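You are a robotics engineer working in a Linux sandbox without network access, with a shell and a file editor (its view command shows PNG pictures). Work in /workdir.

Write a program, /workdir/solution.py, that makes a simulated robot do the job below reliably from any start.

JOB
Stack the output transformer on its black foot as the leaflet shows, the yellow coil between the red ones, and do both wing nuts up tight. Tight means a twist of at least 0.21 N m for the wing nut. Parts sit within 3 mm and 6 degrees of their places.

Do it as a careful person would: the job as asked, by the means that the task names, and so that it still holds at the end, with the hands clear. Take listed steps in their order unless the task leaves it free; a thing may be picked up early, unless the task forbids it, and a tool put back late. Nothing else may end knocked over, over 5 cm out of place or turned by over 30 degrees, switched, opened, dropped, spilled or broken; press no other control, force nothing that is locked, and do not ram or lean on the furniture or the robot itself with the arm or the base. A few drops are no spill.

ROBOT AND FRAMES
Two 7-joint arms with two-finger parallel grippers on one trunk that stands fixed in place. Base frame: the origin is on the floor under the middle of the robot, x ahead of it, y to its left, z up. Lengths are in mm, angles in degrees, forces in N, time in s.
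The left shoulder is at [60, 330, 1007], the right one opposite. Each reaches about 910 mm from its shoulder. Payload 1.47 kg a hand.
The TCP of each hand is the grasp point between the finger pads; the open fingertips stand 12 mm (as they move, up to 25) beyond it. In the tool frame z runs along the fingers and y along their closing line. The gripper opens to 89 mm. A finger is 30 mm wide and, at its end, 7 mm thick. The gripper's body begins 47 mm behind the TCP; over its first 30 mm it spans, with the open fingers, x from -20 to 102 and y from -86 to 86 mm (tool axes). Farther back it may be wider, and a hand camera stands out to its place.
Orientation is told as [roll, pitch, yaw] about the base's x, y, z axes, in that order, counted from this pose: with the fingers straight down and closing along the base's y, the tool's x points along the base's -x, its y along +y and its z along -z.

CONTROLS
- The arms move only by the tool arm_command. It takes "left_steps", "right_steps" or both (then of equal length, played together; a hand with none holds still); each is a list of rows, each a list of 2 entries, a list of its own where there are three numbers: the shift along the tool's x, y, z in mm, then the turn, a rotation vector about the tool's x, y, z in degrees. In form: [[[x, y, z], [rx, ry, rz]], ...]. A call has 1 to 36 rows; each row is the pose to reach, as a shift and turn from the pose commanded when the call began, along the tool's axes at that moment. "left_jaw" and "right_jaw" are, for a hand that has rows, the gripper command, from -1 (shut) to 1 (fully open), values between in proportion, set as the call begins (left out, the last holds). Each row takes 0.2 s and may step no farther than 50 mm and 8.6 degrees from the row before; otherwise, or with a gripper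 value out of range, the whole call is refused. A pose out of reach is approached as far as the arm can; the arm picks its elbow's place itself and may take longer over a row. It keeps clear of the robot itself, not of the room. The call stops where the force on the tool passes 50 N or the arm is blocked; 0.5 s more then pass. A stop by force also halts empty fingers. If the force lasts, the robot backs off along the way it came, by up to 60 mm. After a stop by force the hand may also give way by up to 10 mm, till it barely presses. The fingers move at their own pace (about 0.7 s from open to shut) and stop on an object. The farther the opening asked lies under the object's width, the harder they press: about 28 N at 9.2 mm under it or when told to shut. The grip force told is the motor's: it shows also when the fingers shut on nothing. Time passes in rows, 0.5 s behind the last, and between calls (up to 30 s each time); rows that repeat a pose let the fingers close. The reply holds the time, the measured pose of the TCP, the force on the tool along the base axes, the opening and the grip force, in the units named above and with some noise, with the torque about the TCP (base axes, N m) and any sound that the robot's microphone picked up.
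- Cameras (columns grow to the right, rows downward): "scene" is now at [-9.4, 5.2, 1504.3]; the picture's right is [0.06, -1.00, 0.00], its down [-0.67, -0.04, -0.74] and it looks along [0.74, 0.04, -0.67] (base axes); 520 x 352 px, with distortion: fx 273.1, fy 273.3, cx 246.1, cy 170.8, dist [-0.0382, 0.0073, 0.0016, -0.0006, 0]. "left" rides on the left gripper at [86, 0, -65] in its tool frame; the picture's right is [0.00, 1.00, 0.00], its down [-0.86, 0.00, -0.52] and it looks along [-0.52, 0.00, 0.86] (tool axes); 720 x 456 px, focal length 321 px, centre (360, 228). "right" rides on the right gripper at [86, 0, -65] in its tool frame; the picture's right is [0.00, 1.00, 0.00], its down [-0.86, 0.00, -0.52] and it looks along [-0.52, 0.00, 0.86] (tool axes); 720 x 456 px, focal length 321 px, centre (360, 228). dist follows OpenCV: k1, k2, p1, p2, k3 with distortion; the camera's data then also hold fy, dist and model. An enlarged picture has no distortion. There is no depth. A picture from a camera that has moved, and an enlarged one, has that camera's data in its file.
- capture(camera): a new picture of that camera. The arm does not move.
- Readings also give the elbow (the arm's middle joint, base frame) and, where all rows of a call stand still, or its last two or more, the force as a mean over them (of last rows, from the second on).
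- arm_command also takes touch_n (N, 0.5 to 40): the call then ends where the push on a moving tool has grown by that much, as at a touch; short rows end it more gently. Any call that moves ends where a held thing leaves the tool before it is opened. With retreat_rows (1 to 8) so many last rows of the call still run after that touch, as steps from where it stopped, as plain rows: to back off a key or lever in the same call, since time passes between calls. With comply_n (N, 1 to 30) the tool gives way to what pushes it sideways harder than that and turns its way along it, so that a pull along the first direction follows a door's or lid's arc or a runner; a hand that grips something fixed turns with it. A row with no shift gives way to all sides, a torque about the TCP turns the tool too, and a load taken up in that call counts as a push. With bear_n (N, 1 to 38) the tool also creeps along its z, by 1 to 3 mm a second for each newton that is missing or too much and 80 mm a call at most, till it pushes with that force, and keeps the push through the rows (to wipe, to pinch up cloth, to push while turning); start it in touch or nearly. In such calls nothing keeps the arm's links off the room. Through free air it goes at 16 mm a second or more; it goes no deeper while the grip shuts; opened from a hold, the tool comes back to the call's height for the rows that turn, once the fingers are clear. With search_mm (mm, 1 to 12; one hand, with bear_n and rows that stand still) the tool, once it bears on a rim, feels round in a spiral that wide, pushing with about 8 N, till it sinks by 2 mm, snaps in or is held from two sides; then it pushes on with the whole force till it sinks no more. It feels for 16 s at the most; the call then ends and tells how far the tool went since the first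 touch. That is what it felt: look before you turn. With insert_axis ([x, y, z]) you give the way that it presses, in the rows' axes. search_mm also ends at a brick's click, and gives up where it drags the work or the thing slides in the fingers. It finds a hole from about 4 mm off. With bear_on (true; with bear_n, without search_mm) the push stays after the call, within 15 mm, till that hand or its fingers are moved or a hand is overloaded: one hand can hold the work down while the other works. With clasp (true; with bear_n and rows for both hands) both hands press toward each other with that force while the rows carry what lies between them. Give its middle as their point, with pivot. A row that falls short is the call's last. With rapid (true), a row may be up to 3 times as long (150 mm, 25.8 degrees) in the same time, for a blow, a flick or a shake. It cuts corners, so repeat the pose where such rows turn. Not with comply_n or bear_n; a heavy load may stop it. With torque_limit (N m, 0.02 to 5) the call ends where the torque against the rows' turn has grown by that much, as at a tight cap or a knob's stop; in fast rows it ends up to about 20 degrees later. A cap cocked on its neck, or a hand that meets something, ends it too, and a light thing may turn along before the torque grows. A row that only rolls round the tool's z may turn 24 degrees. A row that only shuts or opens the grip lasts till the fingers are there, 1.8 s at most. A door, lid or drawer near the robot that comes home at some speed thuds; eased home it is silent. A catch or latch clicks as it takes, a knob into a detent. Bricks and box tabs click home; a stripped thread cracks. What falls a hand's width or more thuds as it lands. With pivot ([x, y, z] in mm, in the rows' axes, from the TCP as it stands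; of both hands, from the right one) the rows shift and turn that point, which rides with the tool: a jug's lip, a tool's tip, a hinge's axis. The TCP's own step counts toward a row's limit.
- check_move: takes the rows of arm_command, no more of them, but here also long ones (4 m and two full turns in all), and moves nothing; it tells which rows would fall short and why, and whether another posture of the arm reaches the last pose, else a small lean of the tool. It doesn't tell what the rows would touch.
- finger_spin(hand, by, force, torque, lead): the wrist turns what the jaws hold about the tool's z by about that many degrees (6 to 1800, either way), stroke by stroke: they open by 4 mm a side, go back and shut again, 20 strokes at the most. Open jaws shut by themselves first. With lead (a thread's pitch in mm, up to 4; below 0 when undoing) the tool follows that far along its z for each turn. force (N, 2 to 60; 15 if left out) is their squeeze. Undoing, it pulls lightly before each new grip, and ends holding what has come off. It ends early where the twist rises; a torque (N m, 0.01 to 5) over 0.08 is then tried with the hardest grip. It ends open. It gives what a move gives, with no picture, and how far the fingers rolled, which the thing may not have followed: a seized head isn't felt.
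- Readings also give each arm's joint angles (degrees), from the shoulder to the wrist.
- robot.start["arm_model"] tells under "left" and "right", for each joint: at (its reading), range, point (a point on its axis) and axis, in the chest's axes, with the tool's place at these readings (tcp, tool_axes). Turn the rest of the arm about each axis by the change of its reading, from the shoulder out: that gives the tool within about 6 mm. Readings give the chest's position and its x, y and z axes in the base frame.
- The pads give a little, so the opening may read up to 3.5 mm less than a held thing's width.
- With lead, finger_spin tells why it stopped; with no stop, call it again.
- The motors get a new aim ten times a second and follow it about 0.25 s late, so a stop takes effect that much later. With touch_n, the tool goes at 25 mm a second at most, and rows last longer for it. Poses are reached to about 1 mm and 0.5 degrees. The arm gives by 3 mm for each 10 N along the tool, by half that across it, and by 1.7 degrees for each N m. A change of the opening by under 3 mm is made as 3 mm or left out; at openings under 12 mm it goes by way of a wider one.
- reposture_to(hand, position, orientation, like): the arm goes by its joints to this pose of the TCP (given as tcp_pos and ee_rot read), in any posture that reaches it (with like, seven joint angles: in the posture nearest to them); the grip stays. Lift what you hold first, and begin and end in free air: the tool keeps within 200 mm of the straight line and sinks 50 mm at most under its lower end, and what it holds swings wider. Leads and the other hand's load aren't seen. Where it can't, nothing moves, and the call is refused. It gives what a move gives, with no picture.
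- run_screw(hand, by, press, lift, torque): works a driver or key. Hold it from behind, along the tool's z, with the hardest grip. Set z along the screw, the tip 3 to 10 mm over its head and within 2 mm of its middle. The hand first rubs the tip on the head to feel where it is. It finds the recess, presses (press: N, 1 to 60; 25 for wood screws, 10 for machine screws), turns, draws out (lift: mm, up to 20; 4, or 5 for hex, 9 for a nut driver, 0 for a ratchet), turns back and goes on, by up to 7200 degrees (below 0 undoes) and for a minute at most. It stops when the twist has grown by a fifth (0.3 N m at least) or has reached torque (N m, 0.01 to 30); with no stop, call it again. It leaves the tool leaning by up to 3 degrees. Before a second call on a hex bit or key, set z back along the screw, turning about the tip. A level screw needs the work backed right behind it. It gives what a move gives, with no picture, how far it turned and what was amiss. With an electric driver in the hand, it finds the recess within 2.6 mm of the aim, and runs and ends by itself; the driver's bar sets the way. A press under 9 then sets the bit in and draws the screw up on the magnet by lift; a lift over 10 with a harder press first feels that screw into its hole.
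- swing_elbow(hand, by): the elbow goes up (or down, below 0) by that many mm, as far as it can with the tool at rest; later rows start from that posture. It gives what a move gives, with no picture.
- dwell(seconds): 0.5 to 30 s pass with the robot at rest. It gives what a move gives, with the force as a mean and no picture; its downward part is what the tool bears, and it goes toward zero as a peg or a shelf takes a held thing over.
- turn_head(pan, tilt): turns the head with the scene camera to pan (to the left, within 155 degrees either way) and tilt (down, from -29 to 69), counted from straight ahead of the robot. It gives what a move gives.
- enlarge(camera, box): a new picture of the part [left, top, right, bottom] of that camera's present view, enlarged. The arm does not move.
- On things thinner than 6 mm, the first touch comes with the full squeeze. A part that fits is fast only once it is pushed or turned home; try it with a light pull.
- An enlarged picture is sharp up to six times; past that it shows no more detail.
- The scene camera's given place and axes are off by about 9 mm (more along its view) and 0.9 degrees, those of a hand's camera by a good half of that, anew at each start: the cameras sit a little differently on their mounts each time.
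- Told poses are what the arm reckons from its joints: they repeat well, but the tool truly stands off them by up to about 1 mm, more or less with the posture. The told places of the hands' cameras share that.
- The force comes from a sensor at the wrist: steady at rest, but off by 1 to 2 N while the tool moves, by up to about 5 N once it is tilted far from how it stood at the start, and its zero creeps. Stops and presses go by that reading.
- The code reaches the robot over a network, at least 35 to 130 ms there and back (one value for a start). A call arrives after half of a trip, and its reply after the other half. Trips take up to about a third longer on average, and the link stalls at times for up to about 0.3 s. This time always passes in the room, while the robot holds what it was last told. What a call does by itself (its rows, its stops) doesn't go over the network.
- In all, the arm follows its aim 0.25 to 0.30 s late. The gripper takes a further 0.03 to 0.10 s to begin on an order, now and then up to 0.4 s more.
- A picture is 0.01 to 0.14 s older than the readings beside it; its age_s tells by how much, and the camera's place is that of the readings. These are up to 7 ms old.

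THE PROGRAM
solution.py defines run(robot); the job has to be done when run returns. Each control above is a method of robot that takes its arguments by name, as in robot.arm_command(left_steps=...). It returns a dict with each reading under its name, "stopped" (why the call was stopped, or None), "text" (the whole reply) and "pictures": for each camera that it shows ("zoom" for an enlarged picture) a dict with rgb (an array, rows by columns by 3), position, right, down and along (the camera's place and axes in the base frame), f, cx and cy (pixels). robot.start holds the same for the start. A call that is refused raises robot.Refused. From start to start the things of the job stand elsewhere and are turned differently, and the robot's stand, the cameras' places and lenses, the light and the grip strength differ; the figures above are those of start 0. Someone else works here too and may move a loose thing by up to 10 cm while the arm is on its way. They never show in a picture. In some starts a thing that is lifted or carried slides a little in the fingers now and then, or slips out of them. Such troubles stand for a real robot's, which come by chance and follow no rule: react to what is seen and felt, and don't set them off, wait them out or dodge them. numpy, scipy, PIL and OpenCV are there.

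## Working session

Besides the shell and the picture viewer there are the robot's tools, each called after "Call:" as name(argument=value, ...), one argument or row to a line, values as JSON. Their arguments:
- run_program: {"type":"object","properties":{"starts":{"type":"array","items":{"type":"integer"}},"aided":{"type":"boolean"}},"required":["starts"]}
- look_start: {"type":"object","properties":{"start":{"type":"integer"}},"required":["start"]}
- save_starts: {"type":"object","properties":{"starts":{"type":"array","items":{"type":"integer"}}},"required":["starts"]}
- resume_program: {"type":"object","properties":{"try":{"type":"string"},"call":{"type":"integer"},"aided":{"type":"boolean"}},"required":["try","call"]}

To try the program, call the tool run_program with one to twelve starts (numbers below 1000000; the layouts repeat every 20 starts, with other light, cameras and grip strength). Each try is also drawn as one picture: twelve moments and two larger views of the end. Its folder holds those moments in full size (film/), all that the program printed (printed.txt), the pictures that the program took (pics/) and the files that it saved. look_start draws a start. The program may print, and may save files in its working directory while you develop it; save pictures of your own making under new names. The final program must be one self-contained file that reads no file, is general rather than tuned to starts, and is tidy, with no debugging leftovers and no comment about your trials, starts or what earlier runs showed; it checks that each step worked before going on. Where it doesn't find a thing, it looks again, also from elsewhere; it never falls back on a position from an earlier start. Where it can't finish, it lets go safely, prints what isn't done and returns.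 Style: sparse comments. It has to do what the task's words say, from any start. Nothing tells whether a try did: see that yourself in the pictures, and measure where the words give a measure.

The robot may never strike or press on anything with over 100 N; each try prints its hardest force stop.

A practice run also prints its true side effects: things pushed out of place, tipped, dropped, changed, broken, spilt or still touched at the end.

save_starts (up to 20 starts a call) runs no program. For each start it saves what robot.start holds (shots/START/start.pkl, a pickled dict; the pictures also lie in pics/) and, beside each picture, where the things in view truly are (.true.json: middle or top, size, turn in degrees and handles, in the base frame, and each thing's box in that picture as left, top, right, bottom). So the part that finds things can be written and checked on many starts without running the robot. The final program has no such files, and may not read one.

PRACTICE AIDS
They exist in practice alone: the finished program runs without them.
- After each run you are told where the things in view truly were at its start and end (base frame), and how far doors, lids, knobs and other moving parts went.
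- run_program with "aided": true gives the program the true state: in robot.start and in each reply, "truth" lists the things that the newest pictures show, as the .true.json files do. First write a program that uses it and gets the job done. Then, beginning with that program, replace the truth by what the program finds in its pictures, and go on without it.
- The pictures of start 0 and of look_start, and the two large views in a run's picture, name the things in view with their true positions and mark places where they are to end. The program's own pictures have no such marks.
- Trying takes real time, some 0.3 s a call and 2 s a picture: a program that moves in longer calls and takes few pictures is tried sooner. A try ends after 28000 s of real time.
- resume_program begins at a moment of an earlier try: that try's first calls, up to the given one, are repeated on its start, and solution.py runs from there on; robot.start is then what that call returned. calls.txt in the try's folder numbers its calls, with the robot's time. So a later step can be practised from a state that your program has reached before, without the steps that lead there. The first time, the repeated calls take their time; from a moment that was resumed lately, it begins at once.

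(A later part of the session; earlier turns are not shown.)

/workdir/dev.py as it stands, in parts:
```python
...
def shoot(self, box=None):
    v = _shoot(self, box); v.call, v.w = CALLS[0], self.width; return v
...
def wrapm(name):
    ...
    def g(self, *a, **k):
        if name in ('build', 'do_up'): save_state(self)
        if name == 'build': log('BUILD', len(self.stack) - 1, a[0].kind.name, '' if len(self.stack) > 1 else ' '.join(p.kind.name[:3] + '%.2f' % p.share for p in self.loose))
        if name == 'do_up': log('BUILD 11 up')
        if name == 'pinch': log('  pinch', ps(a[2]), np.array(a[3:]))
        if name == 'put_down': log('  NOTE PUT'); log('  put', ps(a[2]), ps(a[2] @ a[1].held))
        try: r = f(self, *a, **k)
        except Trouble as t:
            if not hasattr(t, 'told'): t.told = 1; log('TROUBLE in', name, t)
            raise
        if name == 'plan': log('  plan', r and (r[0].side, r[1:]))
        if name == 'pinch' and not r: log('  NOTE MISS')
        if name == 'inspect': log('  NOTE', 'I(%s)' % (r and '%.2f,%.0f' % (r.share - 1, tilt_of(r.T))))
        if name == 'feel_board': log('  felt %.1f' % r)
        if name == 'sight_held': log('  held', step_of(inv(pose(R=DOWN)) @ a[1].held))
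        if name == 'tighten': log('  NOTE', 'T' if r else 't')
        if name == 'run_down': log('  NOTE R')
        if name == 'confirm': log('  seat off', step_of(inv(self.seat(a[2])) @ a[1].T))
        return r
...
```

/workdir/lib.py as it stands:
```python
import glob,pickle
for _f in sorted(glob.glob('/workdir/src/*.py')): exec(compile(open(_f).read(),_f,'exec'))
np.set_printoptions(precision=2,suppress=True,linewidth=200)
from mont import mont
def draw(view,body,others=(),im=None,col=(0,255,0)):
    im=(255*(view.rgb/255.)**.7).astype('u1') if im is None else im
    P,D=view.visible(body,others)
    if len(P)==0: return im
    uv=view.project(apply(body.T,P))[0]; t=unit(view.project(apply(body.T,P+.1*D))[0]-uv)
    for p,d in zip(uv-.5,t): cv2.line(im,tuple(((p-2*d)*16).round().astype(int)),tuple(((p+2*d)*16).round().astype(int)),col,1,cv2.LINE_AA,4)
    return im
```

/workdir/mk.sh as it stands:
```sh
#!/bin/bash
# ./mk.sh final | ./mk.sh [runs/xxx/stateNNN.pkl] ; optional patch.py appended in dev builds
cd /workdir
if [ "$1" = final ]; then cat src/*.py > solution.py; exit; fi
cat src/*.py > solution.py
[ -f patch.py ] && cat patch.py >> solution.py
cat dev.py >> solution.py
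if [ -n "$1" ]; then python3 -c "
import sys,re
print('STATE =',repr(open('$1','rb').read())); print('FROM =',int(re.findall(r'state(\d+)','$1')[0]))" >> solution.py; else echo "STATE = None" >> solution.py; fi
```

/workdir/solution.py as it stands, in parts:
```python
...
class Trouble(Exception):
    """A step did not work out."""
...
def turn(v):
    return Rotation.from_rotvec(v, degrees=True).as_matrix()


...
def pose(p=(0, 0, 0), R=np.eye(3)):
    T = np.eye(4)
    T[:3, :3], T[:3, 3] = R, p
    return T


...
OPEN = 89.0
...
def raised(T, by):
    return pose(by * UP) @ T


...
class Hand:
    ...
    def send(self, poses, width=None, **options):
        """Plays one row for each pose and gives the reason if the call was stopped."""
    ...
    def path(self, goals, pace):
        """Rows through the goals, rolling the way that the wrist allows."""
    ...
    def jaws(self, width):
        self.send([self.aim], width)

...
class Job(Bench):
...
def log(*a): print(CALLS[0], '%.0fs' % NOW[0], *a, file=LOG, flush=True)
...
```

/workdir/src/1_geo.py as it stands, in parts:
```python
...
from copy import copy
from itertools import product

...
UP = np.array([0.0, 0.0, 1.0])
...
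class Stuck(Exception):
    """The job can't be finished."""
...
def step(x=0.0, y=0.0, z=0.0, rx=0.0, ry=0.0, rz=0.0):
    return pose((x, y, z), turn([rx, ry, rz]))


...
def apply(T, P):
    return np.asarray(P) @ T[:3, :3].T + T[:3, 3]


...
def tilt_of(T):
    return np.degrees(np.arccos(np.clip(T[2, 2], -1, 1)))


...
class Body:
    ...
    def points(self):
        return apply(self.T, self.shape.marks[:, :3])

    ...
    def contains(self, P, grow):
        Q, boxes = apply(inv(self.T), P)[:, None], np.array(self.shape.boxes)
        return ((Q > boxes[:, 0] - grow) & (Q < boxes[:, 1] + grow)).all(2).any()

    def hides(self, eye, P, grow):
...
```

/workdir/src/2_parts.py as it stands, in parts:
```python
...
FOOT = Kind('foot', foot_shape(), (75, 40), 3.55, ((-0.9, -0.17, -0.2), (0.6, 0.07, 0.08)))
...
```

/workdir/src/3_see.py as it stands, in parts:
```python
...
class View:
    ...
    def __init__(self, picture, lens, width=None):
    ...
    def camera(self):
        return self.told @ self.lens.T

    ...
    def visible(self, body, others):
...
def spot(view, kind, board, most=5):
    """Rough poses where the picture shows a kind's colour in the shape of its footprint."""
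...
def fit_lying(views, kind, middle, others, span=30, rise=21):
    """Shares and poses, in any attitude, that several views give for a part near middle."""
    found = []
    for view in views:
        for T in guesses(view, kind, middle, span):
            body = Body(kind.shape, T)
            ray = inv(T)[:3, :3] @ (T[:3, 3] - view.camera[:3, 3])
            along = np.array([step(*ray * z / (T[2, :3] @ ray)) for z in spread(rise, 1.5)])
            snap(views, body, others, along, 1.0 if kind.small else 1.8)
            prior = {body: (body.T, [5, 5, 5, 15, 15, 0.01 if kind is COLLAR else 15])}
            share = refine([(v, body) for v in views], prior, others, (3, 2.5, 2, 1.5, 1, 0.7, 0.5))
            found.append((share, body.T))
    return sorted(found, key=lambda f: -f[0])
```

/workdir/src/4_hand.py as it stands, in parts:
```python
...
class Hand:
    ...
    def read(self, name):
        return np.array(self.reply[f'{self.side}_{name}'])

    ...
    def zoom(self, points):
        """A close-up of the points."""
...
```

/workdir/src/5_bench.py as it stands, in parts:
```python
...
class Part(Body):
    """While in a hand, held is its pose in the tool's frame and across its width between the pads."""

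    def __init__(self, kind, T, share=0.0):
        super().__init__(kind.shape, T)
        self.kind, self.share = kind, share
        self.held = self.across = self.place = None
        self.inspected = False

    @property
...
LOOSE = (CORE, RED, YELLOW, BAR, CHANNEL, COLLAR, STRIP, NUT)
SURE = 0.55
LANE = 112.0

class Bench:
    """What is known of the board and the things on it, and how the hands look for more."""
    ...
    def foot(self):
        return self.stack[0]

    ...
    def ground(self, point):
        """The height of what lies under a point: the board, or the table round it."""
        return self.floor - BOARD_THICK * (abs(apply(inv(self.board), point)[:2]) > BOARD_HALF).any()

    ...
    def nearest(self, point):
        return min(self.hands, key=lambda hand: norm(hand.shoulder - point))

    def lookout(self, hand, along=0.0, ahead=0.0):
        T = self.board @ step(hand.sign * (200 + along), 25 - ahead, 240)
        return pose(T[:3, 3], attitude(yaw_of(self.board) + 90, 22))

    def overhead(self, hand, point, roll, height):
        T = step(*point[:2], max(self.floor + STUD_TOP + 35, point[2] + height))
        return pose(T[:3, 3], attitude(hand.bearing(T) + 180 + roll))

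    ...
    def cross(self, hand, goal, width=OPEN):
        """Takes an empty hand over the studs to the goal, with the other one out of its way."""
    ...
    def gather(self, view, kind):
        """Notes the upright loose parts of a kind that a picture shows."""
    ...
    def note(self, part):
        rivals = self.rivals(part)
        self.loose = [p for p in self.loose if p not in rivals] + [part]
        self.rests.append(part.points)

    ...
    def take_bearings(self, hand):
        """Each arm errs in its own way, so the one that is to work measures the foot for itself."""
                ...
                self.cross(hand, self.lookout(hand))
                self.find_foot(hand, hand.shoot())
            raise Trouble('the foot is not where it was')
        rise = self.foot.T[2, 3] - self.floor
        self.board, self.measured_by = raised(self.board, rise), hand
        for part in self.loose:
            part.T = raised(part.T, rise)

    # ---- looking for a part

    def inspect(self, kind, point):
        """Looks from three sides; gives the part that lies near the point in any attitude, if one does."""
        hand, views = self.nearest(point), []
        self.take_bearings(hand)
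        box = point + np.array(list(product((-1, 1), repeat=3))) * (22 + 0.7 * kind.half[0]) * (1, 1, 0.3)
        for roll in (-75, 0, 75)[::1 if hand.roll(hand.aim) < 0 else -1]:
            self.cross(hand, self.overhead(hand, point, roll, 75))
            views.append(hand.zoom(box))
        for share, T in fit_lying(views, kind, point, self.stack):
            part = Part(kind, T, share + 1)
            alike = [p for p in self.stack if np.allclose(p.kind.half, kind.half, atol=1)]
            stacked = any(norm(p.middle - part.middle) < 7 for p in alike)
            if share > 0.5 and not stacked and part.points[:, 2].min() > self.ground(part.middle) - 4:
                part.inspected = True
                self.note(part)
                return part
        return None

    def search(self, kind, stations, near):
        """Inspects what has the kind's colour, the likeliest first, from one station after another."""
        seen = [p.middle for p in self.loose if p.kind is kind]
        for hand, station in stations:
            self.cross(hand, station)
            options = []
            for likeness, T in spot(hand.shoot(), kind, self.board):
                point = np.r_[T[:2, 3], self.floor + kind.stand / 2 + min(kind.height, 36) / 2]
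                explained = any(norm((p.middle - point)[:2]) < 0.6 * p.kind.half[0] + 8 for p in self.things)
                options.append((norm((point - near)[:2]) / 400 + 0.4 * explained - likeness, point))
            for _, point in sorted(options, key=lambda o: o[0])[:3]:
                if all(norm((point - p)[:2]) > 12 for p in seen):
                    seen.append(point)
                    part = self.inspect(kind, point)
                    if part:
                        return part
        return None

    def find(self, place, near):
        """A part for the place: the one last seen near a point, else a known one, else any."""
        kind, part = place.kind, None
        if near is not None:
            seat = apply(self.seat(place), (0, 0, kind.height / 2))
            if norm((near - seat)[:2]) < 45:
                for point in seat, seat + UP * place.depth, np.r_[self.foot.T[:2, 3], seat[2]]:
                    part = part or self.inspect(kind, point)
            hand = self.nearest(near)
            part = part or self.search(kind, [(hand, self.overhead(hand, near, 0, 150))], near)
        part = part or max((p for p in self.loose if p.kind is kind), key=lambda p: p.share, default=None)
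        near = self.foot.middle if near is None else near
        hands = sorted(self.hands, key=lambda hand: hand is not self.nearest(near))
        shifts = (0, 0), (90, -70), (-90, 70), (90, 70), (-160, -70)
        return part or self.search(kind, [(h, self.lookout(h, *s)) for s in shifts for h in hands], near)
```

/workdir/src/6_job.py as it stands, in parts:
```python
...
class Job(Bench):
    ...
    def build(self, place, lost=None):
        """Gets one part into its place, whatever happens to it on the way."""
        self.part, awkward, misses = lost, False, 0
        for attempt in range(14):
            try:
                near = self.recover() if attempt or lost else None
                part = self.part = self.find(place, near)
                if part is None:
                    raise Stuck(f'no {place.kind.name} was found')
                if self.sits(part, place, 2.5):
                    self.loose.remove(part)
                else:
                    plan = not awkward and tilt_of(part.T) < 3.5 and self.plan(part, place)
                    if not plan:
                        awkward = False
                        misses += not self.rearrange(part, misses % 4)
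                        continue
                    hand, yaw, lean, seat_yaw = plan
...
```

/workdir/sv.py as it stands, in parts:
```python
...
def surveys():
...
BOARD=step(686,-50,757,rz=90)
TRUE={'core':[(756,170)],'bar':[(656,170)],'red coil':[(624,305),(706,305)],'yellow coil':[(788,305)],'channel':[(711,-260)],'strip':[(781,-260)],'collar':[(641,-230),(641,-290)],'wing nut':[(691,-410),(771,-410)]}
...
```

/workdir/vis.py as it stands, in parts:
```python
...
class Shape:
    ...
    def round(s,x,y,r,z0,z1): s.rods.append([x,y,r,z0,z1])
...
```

```bash
cd /workdir && cat > t5.py <<'E'
from sv import *
from multiprocessing import Pool
S=surveys(); U={}
for (d,side,n),v in S.items(): U.setdefault(d,{}).setdefault(n,{})[side]=v
def one(d):
    V=[x for x in U[d].values() if len(x)==2]
    if not V: return d+' -'
    b=Bench.__new__(Bench); b.board=BOARD; b.stack=[Part(FOOT,step(696,-50,757,rz=90))]; b.loose=[]; b.rests=[]
    for side in 'left','right':
        for kind in LOOSE: b.gather(V[-1][side],kind)
    return d+' '+' '.join('%s%.2f%s'%(p.kind.name[:3],p.share,'' if min(norm(p.T[:2,3]-t) for t in TRUE[p.kind.name])<9 else '!'+str(p.T[:2,3].round())) for p in b.loose)+' n=%d'%len(b.loose)
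for r in Pool(2).map(one,list(U)): print(r)
E
time python3 t5.py
```

```text
_start0 cor1.23 red1.35 red1.38 yel1.31 bar1.41 cha1.26 col1.01 col1.09 str1.10 win0.99 win0.83 n=11
_start1 cor1.22 red1.33 red1.38 red0.74![585. 304.] yel1.32 bar1.24 cha1.19 col0.97 col0.97 str0.97 win0.93 win0.89 n=12
_start2 cor1.10 red1.39 yel1.35 bar1.38 cha1.36 col1.10 col1.16 str1.21 win1.07 win0.98 n=10
_start4 cor1.24 red1.44 red1.41 yel1.31 bar1.43 cha1.21 col1.07 col1.04 str1.18 win0.99 win0.88 n=11
_start10 cor1.18 red1.35 red1.35 red0.69![584. 315.] yel1.32 bar1.38 cha1.49 col1.22 col1.21 str1.05 win1.22 win1.13 n=12
_start3 cor1.08 red1.25 red1.40 yel1.15 bar1.32 cha1.39 col1.07 col1.08 str1.08 win1.08 win0.98 n=11
_start5 cor1.22 red1.37 red1.43 yel1.29 bar1.33 cha1.38 col1.03 col1.04 str0.97 win1.08 win0.98 n=11
_start6 cor1.22 red1.41 red1.38 yel1.22 bar1.33 col1.34 cha1.18 col0.98 str1.10 win1.00 win0.88 n=11
_start7 cor1.21 red1.41 red1.40 yel1.31 bar1.35 col1.05 cha1.18 col1.01 str1.13 win0.99 n=10
_start8 cor1.08 red1.39 red1.26 yel1.20 bar1.31 cha0.69![435. 344.] cha1.26 col1.15 col0.99 str1.20 win1.08 win0.95 n=12
_start9 cor1.15 red1.38 red1.37 yel1.33 bar1.35 col0.78![ 464. -235.] cha1.09 col0.98 col0.97 str1.07 win0.92 win0.98 n=12
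real	1m29.831s
user	2m39.228s
sys	0m5.842s
```

```bash
cd /workdir && grep -v '  > ' runs/023_start3/log.txt | cut -c1-170 | head -150
```

```text
6 8s      fit - [648.7 158.4 992.8 y179.8 t22.1] 1.00 z005
8 8s      fit foot [696.0 -49.4 757.0 y90.1 t0.0] 0.89 z008
12 23s      fit - [660.6 -249.5 998.0 y-179.9 t22.0] 1.00 z011
13 23s BUILD 0 core cor1.09 red1.25 red1.40 yel1.17 bar1.35 cha1.39 col1.05 col1.08 str1.08 win1.02 win0.91
13 23s   plan ('left', [0, 13, 0])
17 39s   felt 756.2
22 44s      fit foot [696.1 -49.5 756.2 y90.1 t0.0] 0.68 z020
22 44s      fit foot [696.1 -49.5 756.2 y90.1 t0.0] 0.61 z020
24 49s      fit core [756.4 171.1 756.4 y90.0 t0.0] 0.89 z024
24 49s   pinch [756.4 173.0 799.3 y90.0 t13.0] [25.4 14.  34.8]
30 62s      fit core [695.9 -49.7 776.0 y90.3 t0.2] 0.81 z030
30 62s      fit core [695.9 -49.8 776.1 y90.3 t0.2] 0.82 z030
30 62s      fit foot [696.2 -49.0 756.3 y89.8 t0.0] 0.77 z030
30 62s   held [  8.33  -0.11 -42.2   -0.14 -12.99   0.03]
36 71s      fit core [695.9 -49.4 760.7 y89.5 t0.0] 0.77 z036
36 71s      fit foot [696.2 -48.9 756.3 y89.9 t0.0] 0.71 z036
36 71s   seat off [-0.51  0.3   0.42 -0.02  0.03 -0.49]
36 71s BUILD 1 red coil 
36 71s   plan ('left', [180, 13, 0])
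38 74s      fit red coil [705.9 306.0 756.7 y-89.9 t0.0] 1.00 z038
38 74s   pinch [705.9 310.0 782.1 y90.1 t13.0] [54.  14.  10.8]
43 83s TROUBLE in insert stopped in row 11 (left hand): the held thing left the tool; the commanded pose is now the measured one
54 99s      lying red coil [586. 218. 762.] 0.79[584.6 220.9 757.2 y89.9 t0.4] 0.50[586.6 220.5 757.0 y-0.1 t1.4] [50, 52, 54]
54 99s   NOTE I(0.79,0)
54 99s   plan ('left', [0, 13, 0])
56 108s      fit red coil [584.5 220.8 756.8 y89.9 t0.0] 1.00 z056
56 108s   pinch [584.5 224.8 782.1 y89.9 t13.0] [54.  14.  10.8]
62 119s      fit red coil [695.9 -49.9 820.6 y89.5 t0.2] 0.81 z062
62 119s      fit red coil [695.9 -49.9 820.6 y89.5 t0.3] 0.85 z062
62 119s      fit core [695.9 -49.6 760.7 y89.4 t0.0] 0.70 z062
62 119s   held [  1.47  -0.04 -25.74  -0.05 -13.03  -0.01]
68 129s      fit red coil [696.1 -50.0 774.0 y89.5 t0.0] 1.00 z068
68 129s      fit core [696.0 -49.7 761.3 y89.5 t0.0] 0.88 z068
68 129s   seat off [-0.29 -0.12 -0.    0.02 -0.04 -0.08]
68 129s BUILD 2 yellow coil 
68 129s   plan ('left', [180, 14, 0])
70 133s      fit yellow coil [788.0 306.3 757.0 y-89.9 t0.0] 1.00 z070
70 133s   pinch [788.0 310.7 782.5 y90.1 t14.0] [54.  14.  10.8]
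75 142s TROUBLE in insert stopped in row 8 (left hand): the held thing left the tool; the commanded pose is now the measured one
86 158s      lying yellow coil [682. 308. 762.] 0.97[686.2 306.7 757.2 y90.0 t0.0] 0.40[686.6 307.4 756.4 y-0.4 t5.3] [82, 84, 86]
86 158s   NOTE I(0.97,0)
86 158s   plan None
87 158s    check every row is in reach
88 167s   pinch [686.2 306.7 779.8 y180.0 t0.0] [49.44  9.   12.05]
91 171s   NOTE PUT
91 171s   put [576.2 139.8 779.3 y-180.0 t0.1] [575.9 139.8 756.5 y90.0 t0.0]
106 194s      lying yellow coil [576. 140. 762.] 0.98[576.5 140.1 757.2 y-90.1 t0.0] 0.52[554.3 140.3 740.1 y-87.3 t75.4] [102, 104, 106]
106 194s   NOTE I(0.98,0)
106 194s   plan ('right', [0, 0, 180])
110 208s   felt 752.8
115 213s      fit foot [694.6 -50.5 752.6 y90.1 t0.0] 0.79 z113
115 213s      fit foot [694.6 -50.5 752.6 y90.1 t0.0] 0.75 z113
117 219s      fit yellow coil [574.3 139.1 752.7 y-89.9 t0.0] 0.98 z117
117 219s   pinch [574.3 139.1 775.9 y-89.9 t0.0] [54.  14.  10.8]
123 229s      fit yellow coil [693.6 -50.6 816.2 y-90.1 t0.2] 0.78 z123
123 229s      fit yellow coil [693.6 -51.6 815.4 y-90.2 t0.6] 0.92 z123
123 229s      fit core [693.7 -51.2 757.5 y89.9 t0.1] 0.49 z123
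123 229s   held [  1.02   0.04 -24.3    0.06  -0.62   0.02]
129 238s      fit yellow coil [693.0 -50.2 781.9 y-90.1 t0.0] 1.00 z129
129 238s      fit core [693.5 -50.1 757.1 y89.6 t0.1] 0.74 z129
129 238s   seat off [  -0.16    0.52    0.01    0.      0.08 -179.76]
129 238s BUILD 3 red coil 
129 238s   plan ('left', [0, 12, 0])
133 248s   felt 756.5
138 253s      fit foot [696.2 -49.1 756.6 y90.0 t0.0] 0.74 z136
138 253s      fit foot [696.2 -49.1 756.6 y90.0 t0.0] 0.63 z136
140 258s      fit red coil [624.1 305.9 757.0 y90.1 t0.0] 1.00 z140
140 258s   pinch [624.1 309.6 782.2 y90.1 t12.0] [54.  14.  10.8]
146 270s      fit red coil [696.2 -48.5 821.2 y89.7 t0.2] 0.33 z146
146 270s      fit red coil [695.7 -47.8 816.7 y89.7 t0.9] 0.83 z146
146 270s      fit core [695.3 -49.4 761.1 y89.7 t0.0] 0.20 z146
146 270s   held [  3.6   -0.1  -30.02  -0.08 -12.93   0.03]
148 271s      fit red coil [695.2 -48.6 820.8 y89.6 t0.4] 0.89 z148
148 271s      fit red coil [695.3 -49.3 821.8 y89.7 t0.2] 0.84 z148
148 271s      fit core [695.6 -49.7 761.1 y89.8 t0.0] 0.60 z148
148 271s   held [  4.03   0.02 -30.45  -0.09 -13.01  -0.06]
154 280s      fit red coil [695.8 -50.2 798.4 y89.8 t0.0] 1.00 z154
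154 280s      fit core [695.9 -50.1 761.5 y89.7 t0.0] 0.85 z154
154 280s   seat off [-0.18  0.12 -0.    0.01  0.02  0.09]
154 280s BUILD 4 bar 
154 280s   plan ('left', [0, 13, 0])
156 283s      fit bar [656.1 170.5 765.1 y90.1 t0.0] 0.96 z156
156 283s   pinch [656.1 175.0 792.5 y90.1 t13.0] [25.4 14.  12.2]
162 294s      fit bar [695.9 -49.0 820.7 y89.7 t0.2] 0.85 z162
162 294s      fit bar [695.9 -48.9 820.6 y89.7 t0.3] 0.85 z162
162 294s      fit foot [696.3 -49.1 756.6 y90.1 t0.0] 0.88 z162
162 294s   held [  1.68   0.01 -28.38   0.03 -12.8   -0.17]
168 301s      fit bar [697.1 -49.6 811.7 y89.8 t0.0] 0.79 z168
168 301s      fit foot [696.5 -49.3 756.6 y90.1 t0.0] 0.86 z168
168 301s   seat off [-0.29 -0.6   0.31 -0.    0.02 -0.26]
168 301s BUILD 5 channel 
168 301s   plan ('right', [180, 0, 180])
172 312s   felt 752.9
177 317s      fit foot [694.5 -50.5 752.7 y90.0 t0.0] 0.81 z175
177 317s      fit foot [694.5 -50.5 752.7 y90.0 t0.0] 0.75 z175
179 322s      fit channel [708.2 -259.4 757.2 y90.1 t0.0] 0.85 z179
179 322s   pinch [708.2 -259.4 782.2 y-89.9 t0.0] [33.  14.  11.4]
185 333s      fit channel [694.8 -50.9 864.2 y-89.9 t0.2] 0.69 z185
185 333s      fit channel [694.8 -51.6 864.3 y-90.0 t0.3] 0.78 z185
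185 333s      fit foot [694.5 -50.5 752.7 y90.0 t0.0] 0.00 z185
185 333s   held [  0.35   0.02 -24.37  -0.1    0.37  -0.11]
191 344s      fit channel [694.5 -49.9 810.9 y-90.1 t0.0] 0.82 z191
191 344s      fit foot [694.0 -50.3 752.7 y90.0 t0.0] 0.29 z191
191 344s   seat off [  0.35  -0.49   0.15  -0.01  -0.02 179.84]
191 344s BUILD 6 collar 
191 344s   plan ('right', [90, 3, 120])
193 348s      fit collar [638.2 -229.9 752.8 y90.0 t0.0] 0.92 z193
193 348s   pinch [637.2 -229.9 780.3 y-180.0 t3.0] [16.   14.   11.94]
199 359s      fit collar [693.6 3.5 870.1 y-149.9 t0.4] 0.88 z199
199 359s      fit collar [694.1 3.7 870.6 y-149.9 t0.5] 0.87 z199
199 359s      fit foot [694.3 -49.8 752.6 y89.7 t0.0] 0.82 z199
199 359s   held [  1.5    0.01 -27.84   0.1   -3.04   0.04]
205 369s      fit collar [694.8 3.9 822.5 y-150.2 t0.0] 0.98 z205
205 369s      fit foot [694.4 -49.8 752.6 y89.6 t0.0] 0.60 z205
205 369s   seat off [ -0.32  -0.06  -0.04  -0.02  -0.01 120.2 ]
205 369s BUILD 7 collar 
205 369s   plan ('right', [90, 0, 120])
207 372s      fit collar [638.1 -289.8 752.7 y90.0 t0.0] 0.98 z207
207 372s   pinch [638.1 -289.8 779.7 y-180.0 t0.0] [16.   14.   11.94]
213 382s      fit collar [693.6 -103.8 870.0 y-150.4 t0.2] 0.84 z213
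213 382s      fit collar [694.3 -103.4 870.6 y-150.4 t0.6] 0.83 z213
213 382s      fit foot [694.6 -49.9 752.5 y89.9 t0.0] 0.83 z213
213 382s   held [  0.31  -0.   -26.83   0.03  -0.11   0.03]
220 397s      fit collar [694.7 -104.4 822.6 y-149.9 t0.0] 0.98 z220
220 397s      fit foot [694.7 -49.8 752.5 y89.9 t0.0] 0.60 z220
220 397s   seat off [ -0.53  -0.06   0.07   0.     0.   120.21]
220 397s BUILD 8 strip 
220 397s   plan ('right', [180, 0, 180])
222 401s      fit strip [778.7 -259.5 760.1 y90.1 t0.0] 0.86 z222
222 401s   pinch [778.7 -259.5 779.4 y-89.9 t0.0] [34.  14.   8.6]
228 413s      fit strip [694.5 -49.2 863.9 y-89.8 t0.5] 0.72 z228
228 413s      fit strip [694.7 -47.9 865.0 y-90.0 t0.4] 0.65 z228
228 413s      fit foot [694.0 -49.8 752.5 y89.9 t0.0] 0.50 z228
228 413s   held [  0.37  -0.05 -19.34  -0.24  -0.24   0.12]
234 422s      fit strip [694.6 -49.8 837.1 y-90.0 t0.0] 0.92 z234
234 422s      fit foot [693.8 -49.6 752.5 y89.7 t0.0] 0.75 z234
234 422s   seat off [  -0.21   -0.73    0.68   -0.02    0.05 -179.63]
234 422s BUILD 9 wing nut 
234 422s   plan ('right', [0, 3, 120])
236 425s      fit wing nut [769.1 -409.2 752.6 y-170.5 t0.0] 0.88 z236
236 425s   pinch [768.0 -409.4 779.7 y-170.5 t3.0] [13.6  14.    7.45]
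242 439s      fit wing nut [693.4 4.2 868.4 y-149.6 t0.3] 0.78 z242
242 439s      fit wing nut [687.9 1.3 863.0 y-149.8 t5.6] 0.77 z242
242 439s      fit foot [694.1 -49.7 752.4 y89.4 t0.0] 0.45 z242
242 439s   held [  0.42  -0.03 -26.61  -0.13  -3.07   0.9 ]
248 448s      fit wing nut [694.8 4.3 846.6 y-150.4 t0.0] 0.91 z248
248 448s      fit foot [694.1 -49.7 752.4 y89.4 t0.0] 0.00 z248
248 448s   seat off [ -0.01  -0.1    0.18   0.    -0.04 120.24]
248 448s BUILD 10 wing nut 
248 448s   plan ('right', [0, 0, 120])
```

```bash
cd /workdir && python3 - <<'E'
p='src/5_bench.py'; s=open(p).read()
i=s.index("    # ---- looking for a part")
s=s[:i]+'''    # ---- looking for a part

    def possible(self, part):
        """A loose part is none of the stacked ones, and lies neither in them nor under the ground."""
        for other in self.stack:
            alike = np.allclose(other.kind.half, part.kind.half, atol=1)
            if alike and norm(other.middle - part.middle) < 7 or other.contains(part.points, -2):
                return False
        return part.points[:, 2].min() > self.ground(part.middle) - 4

    def inspect(self, kind, point, likeness):
        """Looks from three sides; gives the part that lies near the point in any attitude, if one does."""
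        hand, views = self.nearest(point), []
        self.take_bearings(hand)
        box = point + np.array(list(product((-1, 1), repeat=3))) * (22 + 0.7 * kind.half[0]) * (1, 1, 0.3)
        for roll in (-75, 0, 75)[::1 if hand.roll(hand.aim) < 0 else -1]:
            self.cross(hand, self.overhead(hand, point, roll, 75))
            views.append(hand.zoom(box))
        parts = [Part(kind, T, share + likeness / 2, inspected=True)
                 for share, T in fit_lying(views, kind, point, self.stack) if share > 0.5]
        return next(filter(self.possible, parts), None)

    def search(self, kind, stations, near):
        """Inspects what has the kind's colour, the likeliest first, from one station after another."""
        seen = [p.middle for p in self.loose if p.kind is kind]
        for hand, station in stations:
            self.cross(hand, station)
            view, options = hand.shoot(), []
            eye = view.camera[:3, 3]
            for likeness, T in spot(view, kind, self.board):
                top = T[:3, 3] + UP * kind.height
                point = np.r_[top[:2], self.floor + kind.stand / 2 + min(kind.height, 36) / 2]
                explained = any(p.hides(eye, [2 * top - eye], 3)[0] for p in self.things)
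                options.append((likeness - 0.4 * explained, point))
            for likeness, point in sorted(options, key=lambda o: norm((o[1] - near)[:2]) / 400 - o[0])[:3]:
                if all(norm((point - p)[:2]) > 12 for p in seen):
                    seen.append(point)
                    yield self.inspect(kind, point, likeness)

    def look_near(self, place, near):
        seat = apply(self.seat(place), (0, 0, place.kind.height / 2))
        if norm((near - seat)[:2]) < 45:
            for point in seat, seat + UP * place.depth, np.r_[self.foot.T[:2, 3], seat[2]]:
                yield self.inspect(place.kind, point, 0.35)
        hand = self.nearest(near)
        yield from self.search(place.kind, [(hand, self.overhead(hand, near, 0, 150))], near)

    def look_round(self, kind, near):
        hands = sorted(self.hands, key=lambda hand: hand is not self.nearest(near))
        shifts = (0, 0), (90, -70), (-90, 70), (90, 70), (-160, -70)
        return self.search(kind, [(h, self.lookout(h, *s)) for s in shifts for h in hands], near)

    def find(self, place, near):
        """A part for the place: the one last seen near a point, else a known one, else the likeliest."""
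        known = [p for p in self.loose if p.kind is place.kind]
        nearby = () if near is None else self.look_near(place, near)
        elsewhere = () if known else self.look_round(place.kind, self.foot.middle if near is None else near)
        found = []
        for part in filter(None, chain(nearby, elsewhere)):
            found.append(part)
            if part.share > PLAIN:
                known = []
                break
        part = max(known or found, key=lambda p: p.share, default=None)
        if part is None:
            raise Stuck(f'no {place.kind.name} was found')
        self.note(part)
        return part


'''
s=s.replace('''    def __init__(self, kind, T, share=0.0):
        super().__init__(kind.shape, T)
        self.kind, self.share = kind, share
        self.held = self.across = self.place = None
        self.inspected = False
''','''    def __init__(self, kind, T, share=0.0, inspected=False):
        super().__init__(kind.shape, T)
        self.kind, self.share, self.inspected = kind, share, inspected
        self.held = self.across = self.place = None
''')
s=s.replace("SURE = 0.55\n","SURE, PLAIN = 0.55, 0.85\n")
open(p,'w').write(s)
p='src/6_job.py'; s=open(p).read()
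s=s.replace('''                if part is None:
                    raise Stuck(f'no {place.kind.name} was found')
''','')
open(p,'w').write(s)
p='src/1_geo.py'; s=open(p).read()
s=s.replace("from itertools import product","from itertools import chain, product")
s=s.replace("Q, boxes = apply(inv(self.T), P)[:, None], np.array(self.shape.boxes)","Q, boxes = apply(inv(self.T), P)[:, None], np.reshape(self.shape.boxes, (-1, 2, 3))")
open(p,'w').write(s)
p='src/3_see.py'; s=open(p).read()
s=s.replace('''            found.append((share, body.T))
    return sorted''','''            shown, whole = (sum(len(v.visible(body, o)[0]) for v in views) for o in (others, ()))
            found.append((share * min(1.6 * shown / max(whole, 1), 1), body.T))
    return sorted''')
open(p,'w').write(s)
p='dev.py'; s=open(p).read()
s=s.replace("(r.share - 1, tilt_of(r.T))","(r.share, tilt_of(r.T))")
open(p,'w').write(s)
E
grep -v '  > ' runs/023_start3/log.txt | cut -c1-170 | tail -n +150; tail -25 runs/023_start3/log.txt | cut -c1-150
```

```text
248 448s   plan ('right', [0, 0, 120])
250 451s      fit wing nut [688.3 -409.5 752.7 y159.1 t0.0] 0.92 z250
250 451s   pinch [688.3 -409.5 779.1 y159.1 t0.0] [13.6  14.    7.45]
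255 460s TROUBLE in insert stopped in row 11 (right hand): the held thing left the tool; the commanded pose is now the measured one
266 476s      lying wing nut [ 574. -306.  757.] 0.80[578.2 -305.5 752.9 y20.8 t0.6] 0.46[580.6 -304.4 753.2 y4.2 t15.6] [262, 264, 266]
266 476s   NOTE I(0.80,1)
266 476s   plan ('right', [180, 0, 120])
268 485s      fit wing nut [577.9 -305.2 752.9 y20.4 t0.0] 0.91 z268
268 485s   pinch [577.9 -305.2 779.3 y-159.6 t0.0] [13.6  14.    7.45]
274 496s      fit wing nut [693.3 -103.8 870.2 y-150.8 t0.4] 0.62 z274
274 496s      fit wing nut [688.1 -106.5 868.6 y-150.8 t21.0] 0.51 z274
274 496s      fit foot [694.6 -49.6 752.3 y89.8 t0.0] 0.50 z274
274 496s   held [  0.82   0.07 -26.63   0.11  -0.04  -0.28]
280 504s      fit wing nut [694.5 -104.0 846.6 y-149.5 t0.0] 0.71 z280
280 504s      fit foot [694.6 -49.6 752.3 y89.8 t0.0] 0.00 z280
280 504s   seat off [ -0.34  -0.12   0.31   0.01  -0.03 120.71]
280 504s BUILD 11 up
282 506s      fit wing nut [694.4 -103.8 846.2 y-133.1 t0.1] 0.89 z282
327 584s   NOTE R
330 589s      fit wing nut [694.9 4.2 846.5 y-150.3 t0.1] 0.90 z330
379 676s   NOTE R
382 682s      fit wing nut [694.7 -103.5 841.1 y127.9 t0.1] 0.92 z382
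387 696s   NOTE t
390 701s      fit wing nut [694.7 4.4 840.4 y135.9 t0.1] 0.89 z390
395 715s   NOTE t
398 721s      fit wing nut [694.3 -103.3 840.6 y167.6 t0.1] 0.78 z398
403 734s   NOTE t
406 740s      fit wing nut [694.8 4.3 840.3 y-166.1 t0.0] 0.94 z406
425 768s   NOTE t
428 772s      fit wing nut [694.4 -103.8 840.9 y-135.3 t0.1] 0.91 z428
447 798s   NOTE t
450 805s      fit wing nut [694.7 4.1 840.5 y164.0 t0.0] 0.87 z450
461 818s   NOTE T
464 821s      fit wing nut [694.1 -104.1 839.7 y164.5 t0.1] 0.85 z464
483 843s   NOTE t
486 846s      fit wing nut [694.7 4.3 840.6 y-21.9 t0.0] 0.83 z486
497 860s   NOTE T
500 862s      fit wing nut [693.9 -104.1 840.0 y-32.3 t0.1] 0.84 z500
512 878s   NOTE T
515 880s      fit wing nut [694.6 4.1 840.8 y-25.3 t0.0] 0.82 z515
525 893s   NOTE T
505 870s    > r 2  [694.8, -104.2, 868.4] [-0.3, -0.2, -51.7] F [0.9, -0.8, -0.2] Tz 0.09 w 12.8 
506 872s    > r 2  [694.7, -104.2, 868.4] [-0.3, -0.2, -52.8] F [0.9, -0.9, -0.1] Tz 0.19 w 12.8 
507 872s    > r 2  [694.7, -104.2, 868.4] [-0.3, -0.2, -53.6] F [0.9, -0.2, -0.1] Tz 0.26 w 12.8 
508 874s    > r 2  [694.7, -104.2, 868.4] [-0.4, -0.2, -54.8] F [1.5, -0.5, -0.1] Tz 0.33 w 13.1 
509 874s    > r 2  [694.7, -104.2, 868.4] [-0.4, -0.2, -55.9] F [1.0, -1.1, -0.1] Tz 0.35 w 13.1 
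510 876s    > r 2  [694.6, -104.2, 868.4] [-0.4, -0.2, -57.0] F [1.2, -0.8, -0.2] Tz 0.4 w 13.1 
511 876s    > r 1  [694.6, -104.2, 868.4] [-0.4, -0.2, -56.1] F [0.9, -0.4, -0.1] Tz -0.11 w 12.8 
512 878s    > r 1 {'right_jaw': -0.1} [694.6, -104.2, 868.4] [-0.4, -0.2, -56.0] F [1.2, -0.4, -0.1] Tz 0.01 w 40.0 
512 878s   NOTE T
513 879s    > r 2  [694.4, -104.2, 905.9] [-0.4, -0.2, -56.0] F [1.2, -0.2, -0.4] Tz 0.01 w 40.0 
514 880s    > r 5 {'right_jaw': 1.0} [694.0, 2.8, 900.6] [2.8, -1.2, -39.9] F [1.1, -0.4, -0.1] Tz 0.02 w 88.3 
515 880s      fit wing nut [694.6 4.1 840.8 y-25.3 t0.0] 0.82 z515
516 882s    > r 4 {'right_jaw': -0.1} [693.8, 3.9, 886.1] [2.0, -1.5, -25.0] F [1.2, -0.1, -0.6] Tz 0.01 w 40.3 
517 884s    > r 5 {'touch_n': 6} [694.9, 3.0, 869.1] [1.8, -1.1, -25.1] F [1.5, -0.3, 0.2] Tz 0.01 w 40.3 
518 885s    > r 1 {'right_jaw': -1.0} [695.0, 3.2, 869.1] [1.9, -1.1, -25.1] F [1.5, 0.5, 0.0] Tz 0.02 w 13.4 
519 887s    > r 35 {'torque_limit': 0.25} [694.5, 3.8, 869.3] [1.8, -0.6, -44.7] F [1.9, 0.8, -0.1] Tz -0.1 w 12.8 stopped in row 7 (right hand): the 
520 888s    > r 2  [694.5, 3.8, 869.3] [1.8, -0.7, -45.3] F [2.6, 1.1, -0.2] Tz 0.23 w 13.1 
521 889s    > r 2  [694.5, 3.9, 869.3] [1.7, -0.7, -46.3] F [2.6, 0.4, 0.2] Tz 0.33 w 13.1 
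522 890s    > r 2  [694.5, 3.9, 869.3] [1.6, -0.7, -47.2] F [3.3, 0.6, 0.1] Tz 0.37 w 13.1 
523 891s    > r 2  [694.5, 3.9, 869.3] [1.9, -0.6, -48.6] F [3.3, 0.9, -0.2] Tz 0.48 w 13.4 
524 892s    > r 1  [694.4, 3.9, 869.3] [1.8, -0.6, -47.5] F [2.3, -0.1, 0.3] Tz 0.01 w 13.1 
525 893s    > r 1 {'right_jaw': -0.1} [694.3, 4.0, 869.2] [1.8, -0.6, -47.4] F [1.3, -0.3, -0.2] Tz 0.01 w 40.0 
525 893s   NOTE T
526 894s    > r 2  [694.1, 3.7, 907.3] [3.2, -0.9, -47.5] F [1.2, 0.0, -0.3] Tz 0.01 w 40.0 
527 898s    > r 12 {'right_jaw': 1.0} [568.8, -370.9, 982.6] [0.1, -0.1, -131.8] F [1.1, -0.2, -0.1] Tz 0.01 w 89.0 
```

```bash
cd /workdir && grep -h "left the tool" runs/0{13,14,15,16,17,18,19,20,21,22,23}*/log.txt 2>/dev/null | grep ' > ' | cut -c1-190; grep -l "left the tool" runs/*/log.txt
```

```text
81 166s    > l 5 {'bear_n': 6, 'search_mm': 3, 'insert_axis': [-0.07, 0.05, 1.0]} [685.9, -46.5, 842.5] [-2.8, 3.3, 88.6] F [-1.4, -0.8, 0.1] Tz 0.03 w 13.2 the left tool went since the firs
334 560s    > r 3  [687.4, 13.4, 874.5] [-2.3, -0.8, 138.2] F [-7.0, -1.6, 1.1] Tz -0.05 w 0.0 stopped in row 3 (right hand): the held thing left the tool; the commanded pose is now the meas
235 388s    > r 23  [620.3, -407.6, 814.9] [0.0, 0.1, 159.5] F [-0.1, 0.3, -0.1] Tz -0.01 w 0.0 stopped in row 5 (right hand): the held thing left the tool; the commanded pose is now the mea
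52 96s    > l 27  [693.1, 309.3, 814.9] [-2.3, 12.6, 89.7] F [-0.1, 0.3, -0.1] Tz 0.01 w 0.0 stopped in row 5 (left hand): the held thing left the tool; the commanded pose is now the measure
83 150s    > l 24  [599.2, -48.6, 847.1] [0.1, 12.1, 91.2] F [0.2, 0.1, 0.2] Tz 0.0 w 0.0 stopped in row 18 (left hand): the held thing left the tool; the commanded pose is now the measured 
110 191s    > r 12  [583.3, -51.1, 842.4] [0.1, 0.1, -88.6] F [0.1, 0.2, 0.0] Tz -0.02 w 0.0 stopped in row 5 (right hand): the held thing left the tool; the commanded pose is now the measur
43 83s    > l 26  [584.3, 125.6, 814.5] [0.1, 12.8, 89.7] F [-0.2, -0.3, -0.1] Tz 0.0 w 0.0 stopped in row 11 (left hand): the held thing left the tool; the commanded pose is now the measure
75 142s    > l 29  [592.0, 311.0, 814.9] [-2.5, 14.0, 89.7] F [0.1, 0.2, 0.2] Tz 0.0 w 0.0 stopped in row 8 (left hand): the held thing left the tool; the commanded pose is now the measured 
255 460s    > r 25  [580.3, -242.8, 811.3] [0.2, 0.0, -173.3] F [1.0, -0.4, -0.6] Tz 0.0 w 0.0 stopped in row 11 (right hand): the held thing left the tool; the commanded pose is now the mea
runs/012_start0/log.txt
runs/013_start2/log.txt
runs/016_start1/log.txt
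runs/019_start2/log.txt
runs/019_start3/log.txt
runs/023_start0/log.txt
runs/023_start3/log.txt
```

```bash
cd /workdir && cat > patch_drop.py <<'E'


# ---- DEV PATCH: lets parts go on purpose, to practise the recovery
SEED, PROB, LATE, TILT = 1, 0.75, 0.0, 0.0
_carry = Job.carry
def carry(self, hand, part, hover):
    if not hasattr(self, 'rng'):
        self.rng, self.dropped = np.random.default_rng(SEED + int(abs(self.robot.start['left_tcp_pos'][0]) * 10)), set()
    n = len(self.stack)
    if n in self.dropped or self.rng.random() > PROB:
        self.dropped.add(n)
        return _carry(self, hand, part, hover)
    self.dropped.add(n)
    go = hand.go
    def short(*goals, **k):
        if k.get('pace') != 32: return go(*goals, **k)
        rows = hand.path(goals, 32)
        i = int(self.rng.uniform(max(3, LATE * len(rows)), len(rows) - 2))
        log('  NOTE DROP%d/%d' % (i, len(rows)))
        if self.rng.random() < TILT and rows[i][2, 3] < self.floor + 110:
            hand.send(rows[:i]); T = hand.aim; tip = pose(apply(T, (0, 0, 15)))
            go(raised(tip @ pose(R=T[:3, :3] @ turn([self.rng.choice([-30, 30]), self.rng.uniform(-10, 10), 0]) @ T[:3, :3].T) @ inv(tip) @ T, 15))
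            hand.jaws(OPEN); go(raised(T, 30))
        else:
            hand.send(rows[:i]); hand.send(rows[i:i + 2], OPEN)
        hand.jaws(0)
        raise Trouble('dropped on purpose')
    hand.go = short
    try: _carry(self, hand, part, hover)
    finally: del hand.go
Job.carry = carry
E
cp patch_drop.py patch.py; ./mk.sh; python3 -c "import ast;ast.parse(open('solution.py').read())"
```

```text
(no output)
```

Call:
run_program(
  starts=[21,24,25],
)

```text
start 21: the program ran to its end; ended at 765 s after 367 calls; force stops 0; side effects: none; picture: runs/024_start21/film.png
truly, at the start (base frame, mm): three-legged iron core middle [756.0, 170.0, 782.0], turned -90.0 degrees; red coil middle [706.0, 305.0, 763.0], turned -90.0 degrees; yellow coil middle [788.0, 305.0, 763.0], turned -90.0 degrees; red coil middle [624.0, 305.0, 763.0], turned -90.0 degrees; iron bar middle [656.0, 170.0, 771.0], turned -90.0 degrees; steel clamp channel middle [711.0, -260.0, 768.0], turned -90.0 degrees; terminal strip middle [781.0, -260.0, 770.0], turned -90.0 degrees; white collar middle [641.0, -230.0, 764.0], turned -90.0 degrees; white collar middle [641.0, -290.0, 764.0], turned -90.0 degrees; wing nut middle [771.0, -410.0, 766.0], turned 10.0 degrees
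truly, at the end (base frame, mm): three-legged iron core middle [696.0, -50.0, 786.0], turned 90.0 degrees; red coil middle [696.0, -50.0, 804.0], turned -90.0 degrees; yellow coil middle [696.0, -50.0, 792.0], turned -90.0 degrees; red coil middle [696.0, -50.0, 780.0], turned -90.0 degrees; iron bar middle [696.0, -50.0, 818.0], turned -90.0 degrees; steel clamp channel middle [629.0, -46.0, 765.0], turned -89.0 degrees; terminal strip middle [781.0, -260.0, 770.0], turned -90.0 degrees; white collar middle [641.0, -290.0, 764.0], turned -90.0 degrees; wing nut middle [691.0, -410.0, 766.0], turned -20.0 degrees; teal t-shirt middle [684.0, 491.0, 789.0], its own corners (two of the hem, then the upper outer ends) [[692.0, 398.0, 748.0], [665.0, 502.0, 747.0], [813.0, 411.0, 757.0], [624.0, 422.0, 746.0]], the middle of its top edge [716.0, 602.0, 750.0], 12% lying open; folded teal t-shirt middle [707.0, -633.0, 774.0], turned -89.0 degrees; folded teal t-shirt middle [713.0, -628.0, 754.0], turned -91.0 degrees; transformer foot middle [696.0, -50.0, 808.0], turned -90.0 degrees; transformer board middle [686.0, -50.0, 758.0], turned -90.0 degrees
Stopped: the channel could not be placed. Not done: channel, collar, collar, strip, wing nut, wing nut, tightening the wing nuts

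start 24: the program ran to its end; ended at 1147 s after 667 calls; force stops 0; side effects: none; picture: runs/024_start24/film.png
truly, at the start (base frame, mm): three-legged iron core middle [756.0, 170.0, 782.0], turned -90.0 degrees; red coil middle [706.0, 305.0, 763.0], turned -90.0 degrees; yellow coil middle [788.0, 305.0, 763.0], turned -90.0 degrees; red coil middle [624.0, 305.0, 763.0], turned -90.0 degrees; iron bar middle [656.0, 170.0, 771.0], turned -90.0 degrees; steel clamp channel middle [711.0, -260.0, 768.0], turned -90.0 degrees; terminal strip middle [781.0, -260.0, 770.0], turned -90.0 degrees; white collar middle [641.0, -230.0, 764.0], turned -90.0 degrees; white collar middle [641.0, -290.0, 764.0], turned -90.0 degrees; wing nut middle [771.0, -410.0, 766.0], turned 10.0 degrees; teal t-shirt middle [684.0, 491.0, 789.0], its own corners (two of the hem, then the upper outer ends) [[692.0, 398.0, 748.0], [665.0, 502.0, 747.0], [813.0, 411.0, 757.0], [624.0, 422.0, 746.0]], the middle of its top edge [716.0, 602.0, 750.0], 12% lying open
truly, at the end (base frame, mm): three-legged iron core middle [696.0, -50.0, 786.0], turned -90.0 degrees; red coil middle [696.0, -49.0, 804.0], turned -90.0 degrees; red coil middle [695.0, -50.0, 780.0], turned -90.0 degrees; iron bar middle [696.0, -50.0, 818.0], turned -90.0 degrees; steel clamp channel middle [696.0, -50.0, 821.0], turned -91.0 degrees; terminal strip middle [696.0, -50.0, 846.0], turned -90.0 degrees; wing nut middle [695.0, -105.0, 854.0], turned -58.0 degrees; teal t-shirt middle [684.0, 491.0, 789.0], its own corners (two of the hem, then the upper outer ends) [[692.0, 398.0, 748.0], [665.0, 502.0, 747.0], [813.0, 411.0, 757.0], [624.0, 422.0, 746.0]], the middle of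 its top edge [716.0, 602.0, 750.0], 12% lying open; folded teal t-shirt middle [707.0, -633.0, 774.0], turned -89.0 degrees; folded teal t-shirt middle [713.0, -628.0, 754.0], turned -91.0 degrees; transformer foot middle [696.0, -51.0, 808.0], turned -90.0 degrees; transformer board middle [686.0, -50.0, 758.0], turned -90.0 degrees

start 25: the program ran to its end; ended at 2054 s after 1025 calls; force stops 0; side effects: none; picture: runs/024_start25/film.png
truly, at the start (base frame, mm): three-legged iron core middle [756.0, 170.0, 782.0], turned -90.0 degrees; red coil middle [706.0, 305.0, 763.0], turned -90.0 degrees; yellow coil middle [788.0, 305.0, 763.0], turned -90.0 degrees; red coil middle [624.0, 305.0, 763.0], turned -90.0 degrees; iron bar middle [656.0, 170.0, 771.0], turned -90.0 degrees; steel clamp channel middle [711.0, -260.0, 768.0], turned -90.0 degrees; terminal strip middle [781.0, -260.0, 770.0], turned -90.0 degrees; white collar middle [641.0, -230.0, 764.0], turned -90.0 degrees; white collar middle [641.0, -290.0, 764.0], turned -90.0 degrees; wing nut middle [771.0, -410.0, 766.0], turned 10.0 degrees; transformer foot middle [696.0, -50.0, 808.0], turned -90.0 degrees; transformer board middle [686.0, -50.0, 758.0], turned -90.0 degrees
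truly, at the end (base frame, mm): three-legged iron core middle [696.0, -50.0, 786.0], turned -90.0 degrees; red coil middle [697.0, -49.0, 804.0], turned -90.0 degrees; yellow coil middle [696.0, -50.0, 792.0], turned -90.0 degrees; red coil middle [696.0, -49.0, 780.0], turned -90.0 degrees; steel clamp channel middle [696.0, -50.0, 821.0], turned -90.0 degrees; terminal strip middle [623.0, 3.0, 762.0], turned -88.0 degrees; white collar middle [696.0, -104.0, 834.0], turned -60.0 degrees; white collar middle [697.0, 4.0, 834.0], turned -65.0 degrees; wing nut middle [691.0, -410.0, 766.0], turned -20.0 degrees; teal t-shirt middle [684.0, 491.0, 789.0], its own corners (two of the hem, then the upper outer ends) [[692.0, 398.0, 748.0], [665.0, 502.0, 747.0], [813.0, 411.0, 757.0], [624.0, 422.0, 746.0]], the middle of its top edge [716.0, 602.0, 750.0], 12% lying open; folded teal t-shirt middle [707.0, -633.0, 774.0], turned -89.0 degrees; folded teal t-shirt middle [713.0, -628.0, 754.0], turned -91.0 degrees; transformer foot middle [696.0, -50.0, 808.0], turned -90.0 degrees; transformer board middle [686.0, -50.0, 758.0], turned -90.0 degrees
Stopped: the strip could not be placed. Not done: strip, wing nut, wing nut, tightening the wing nuts
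```

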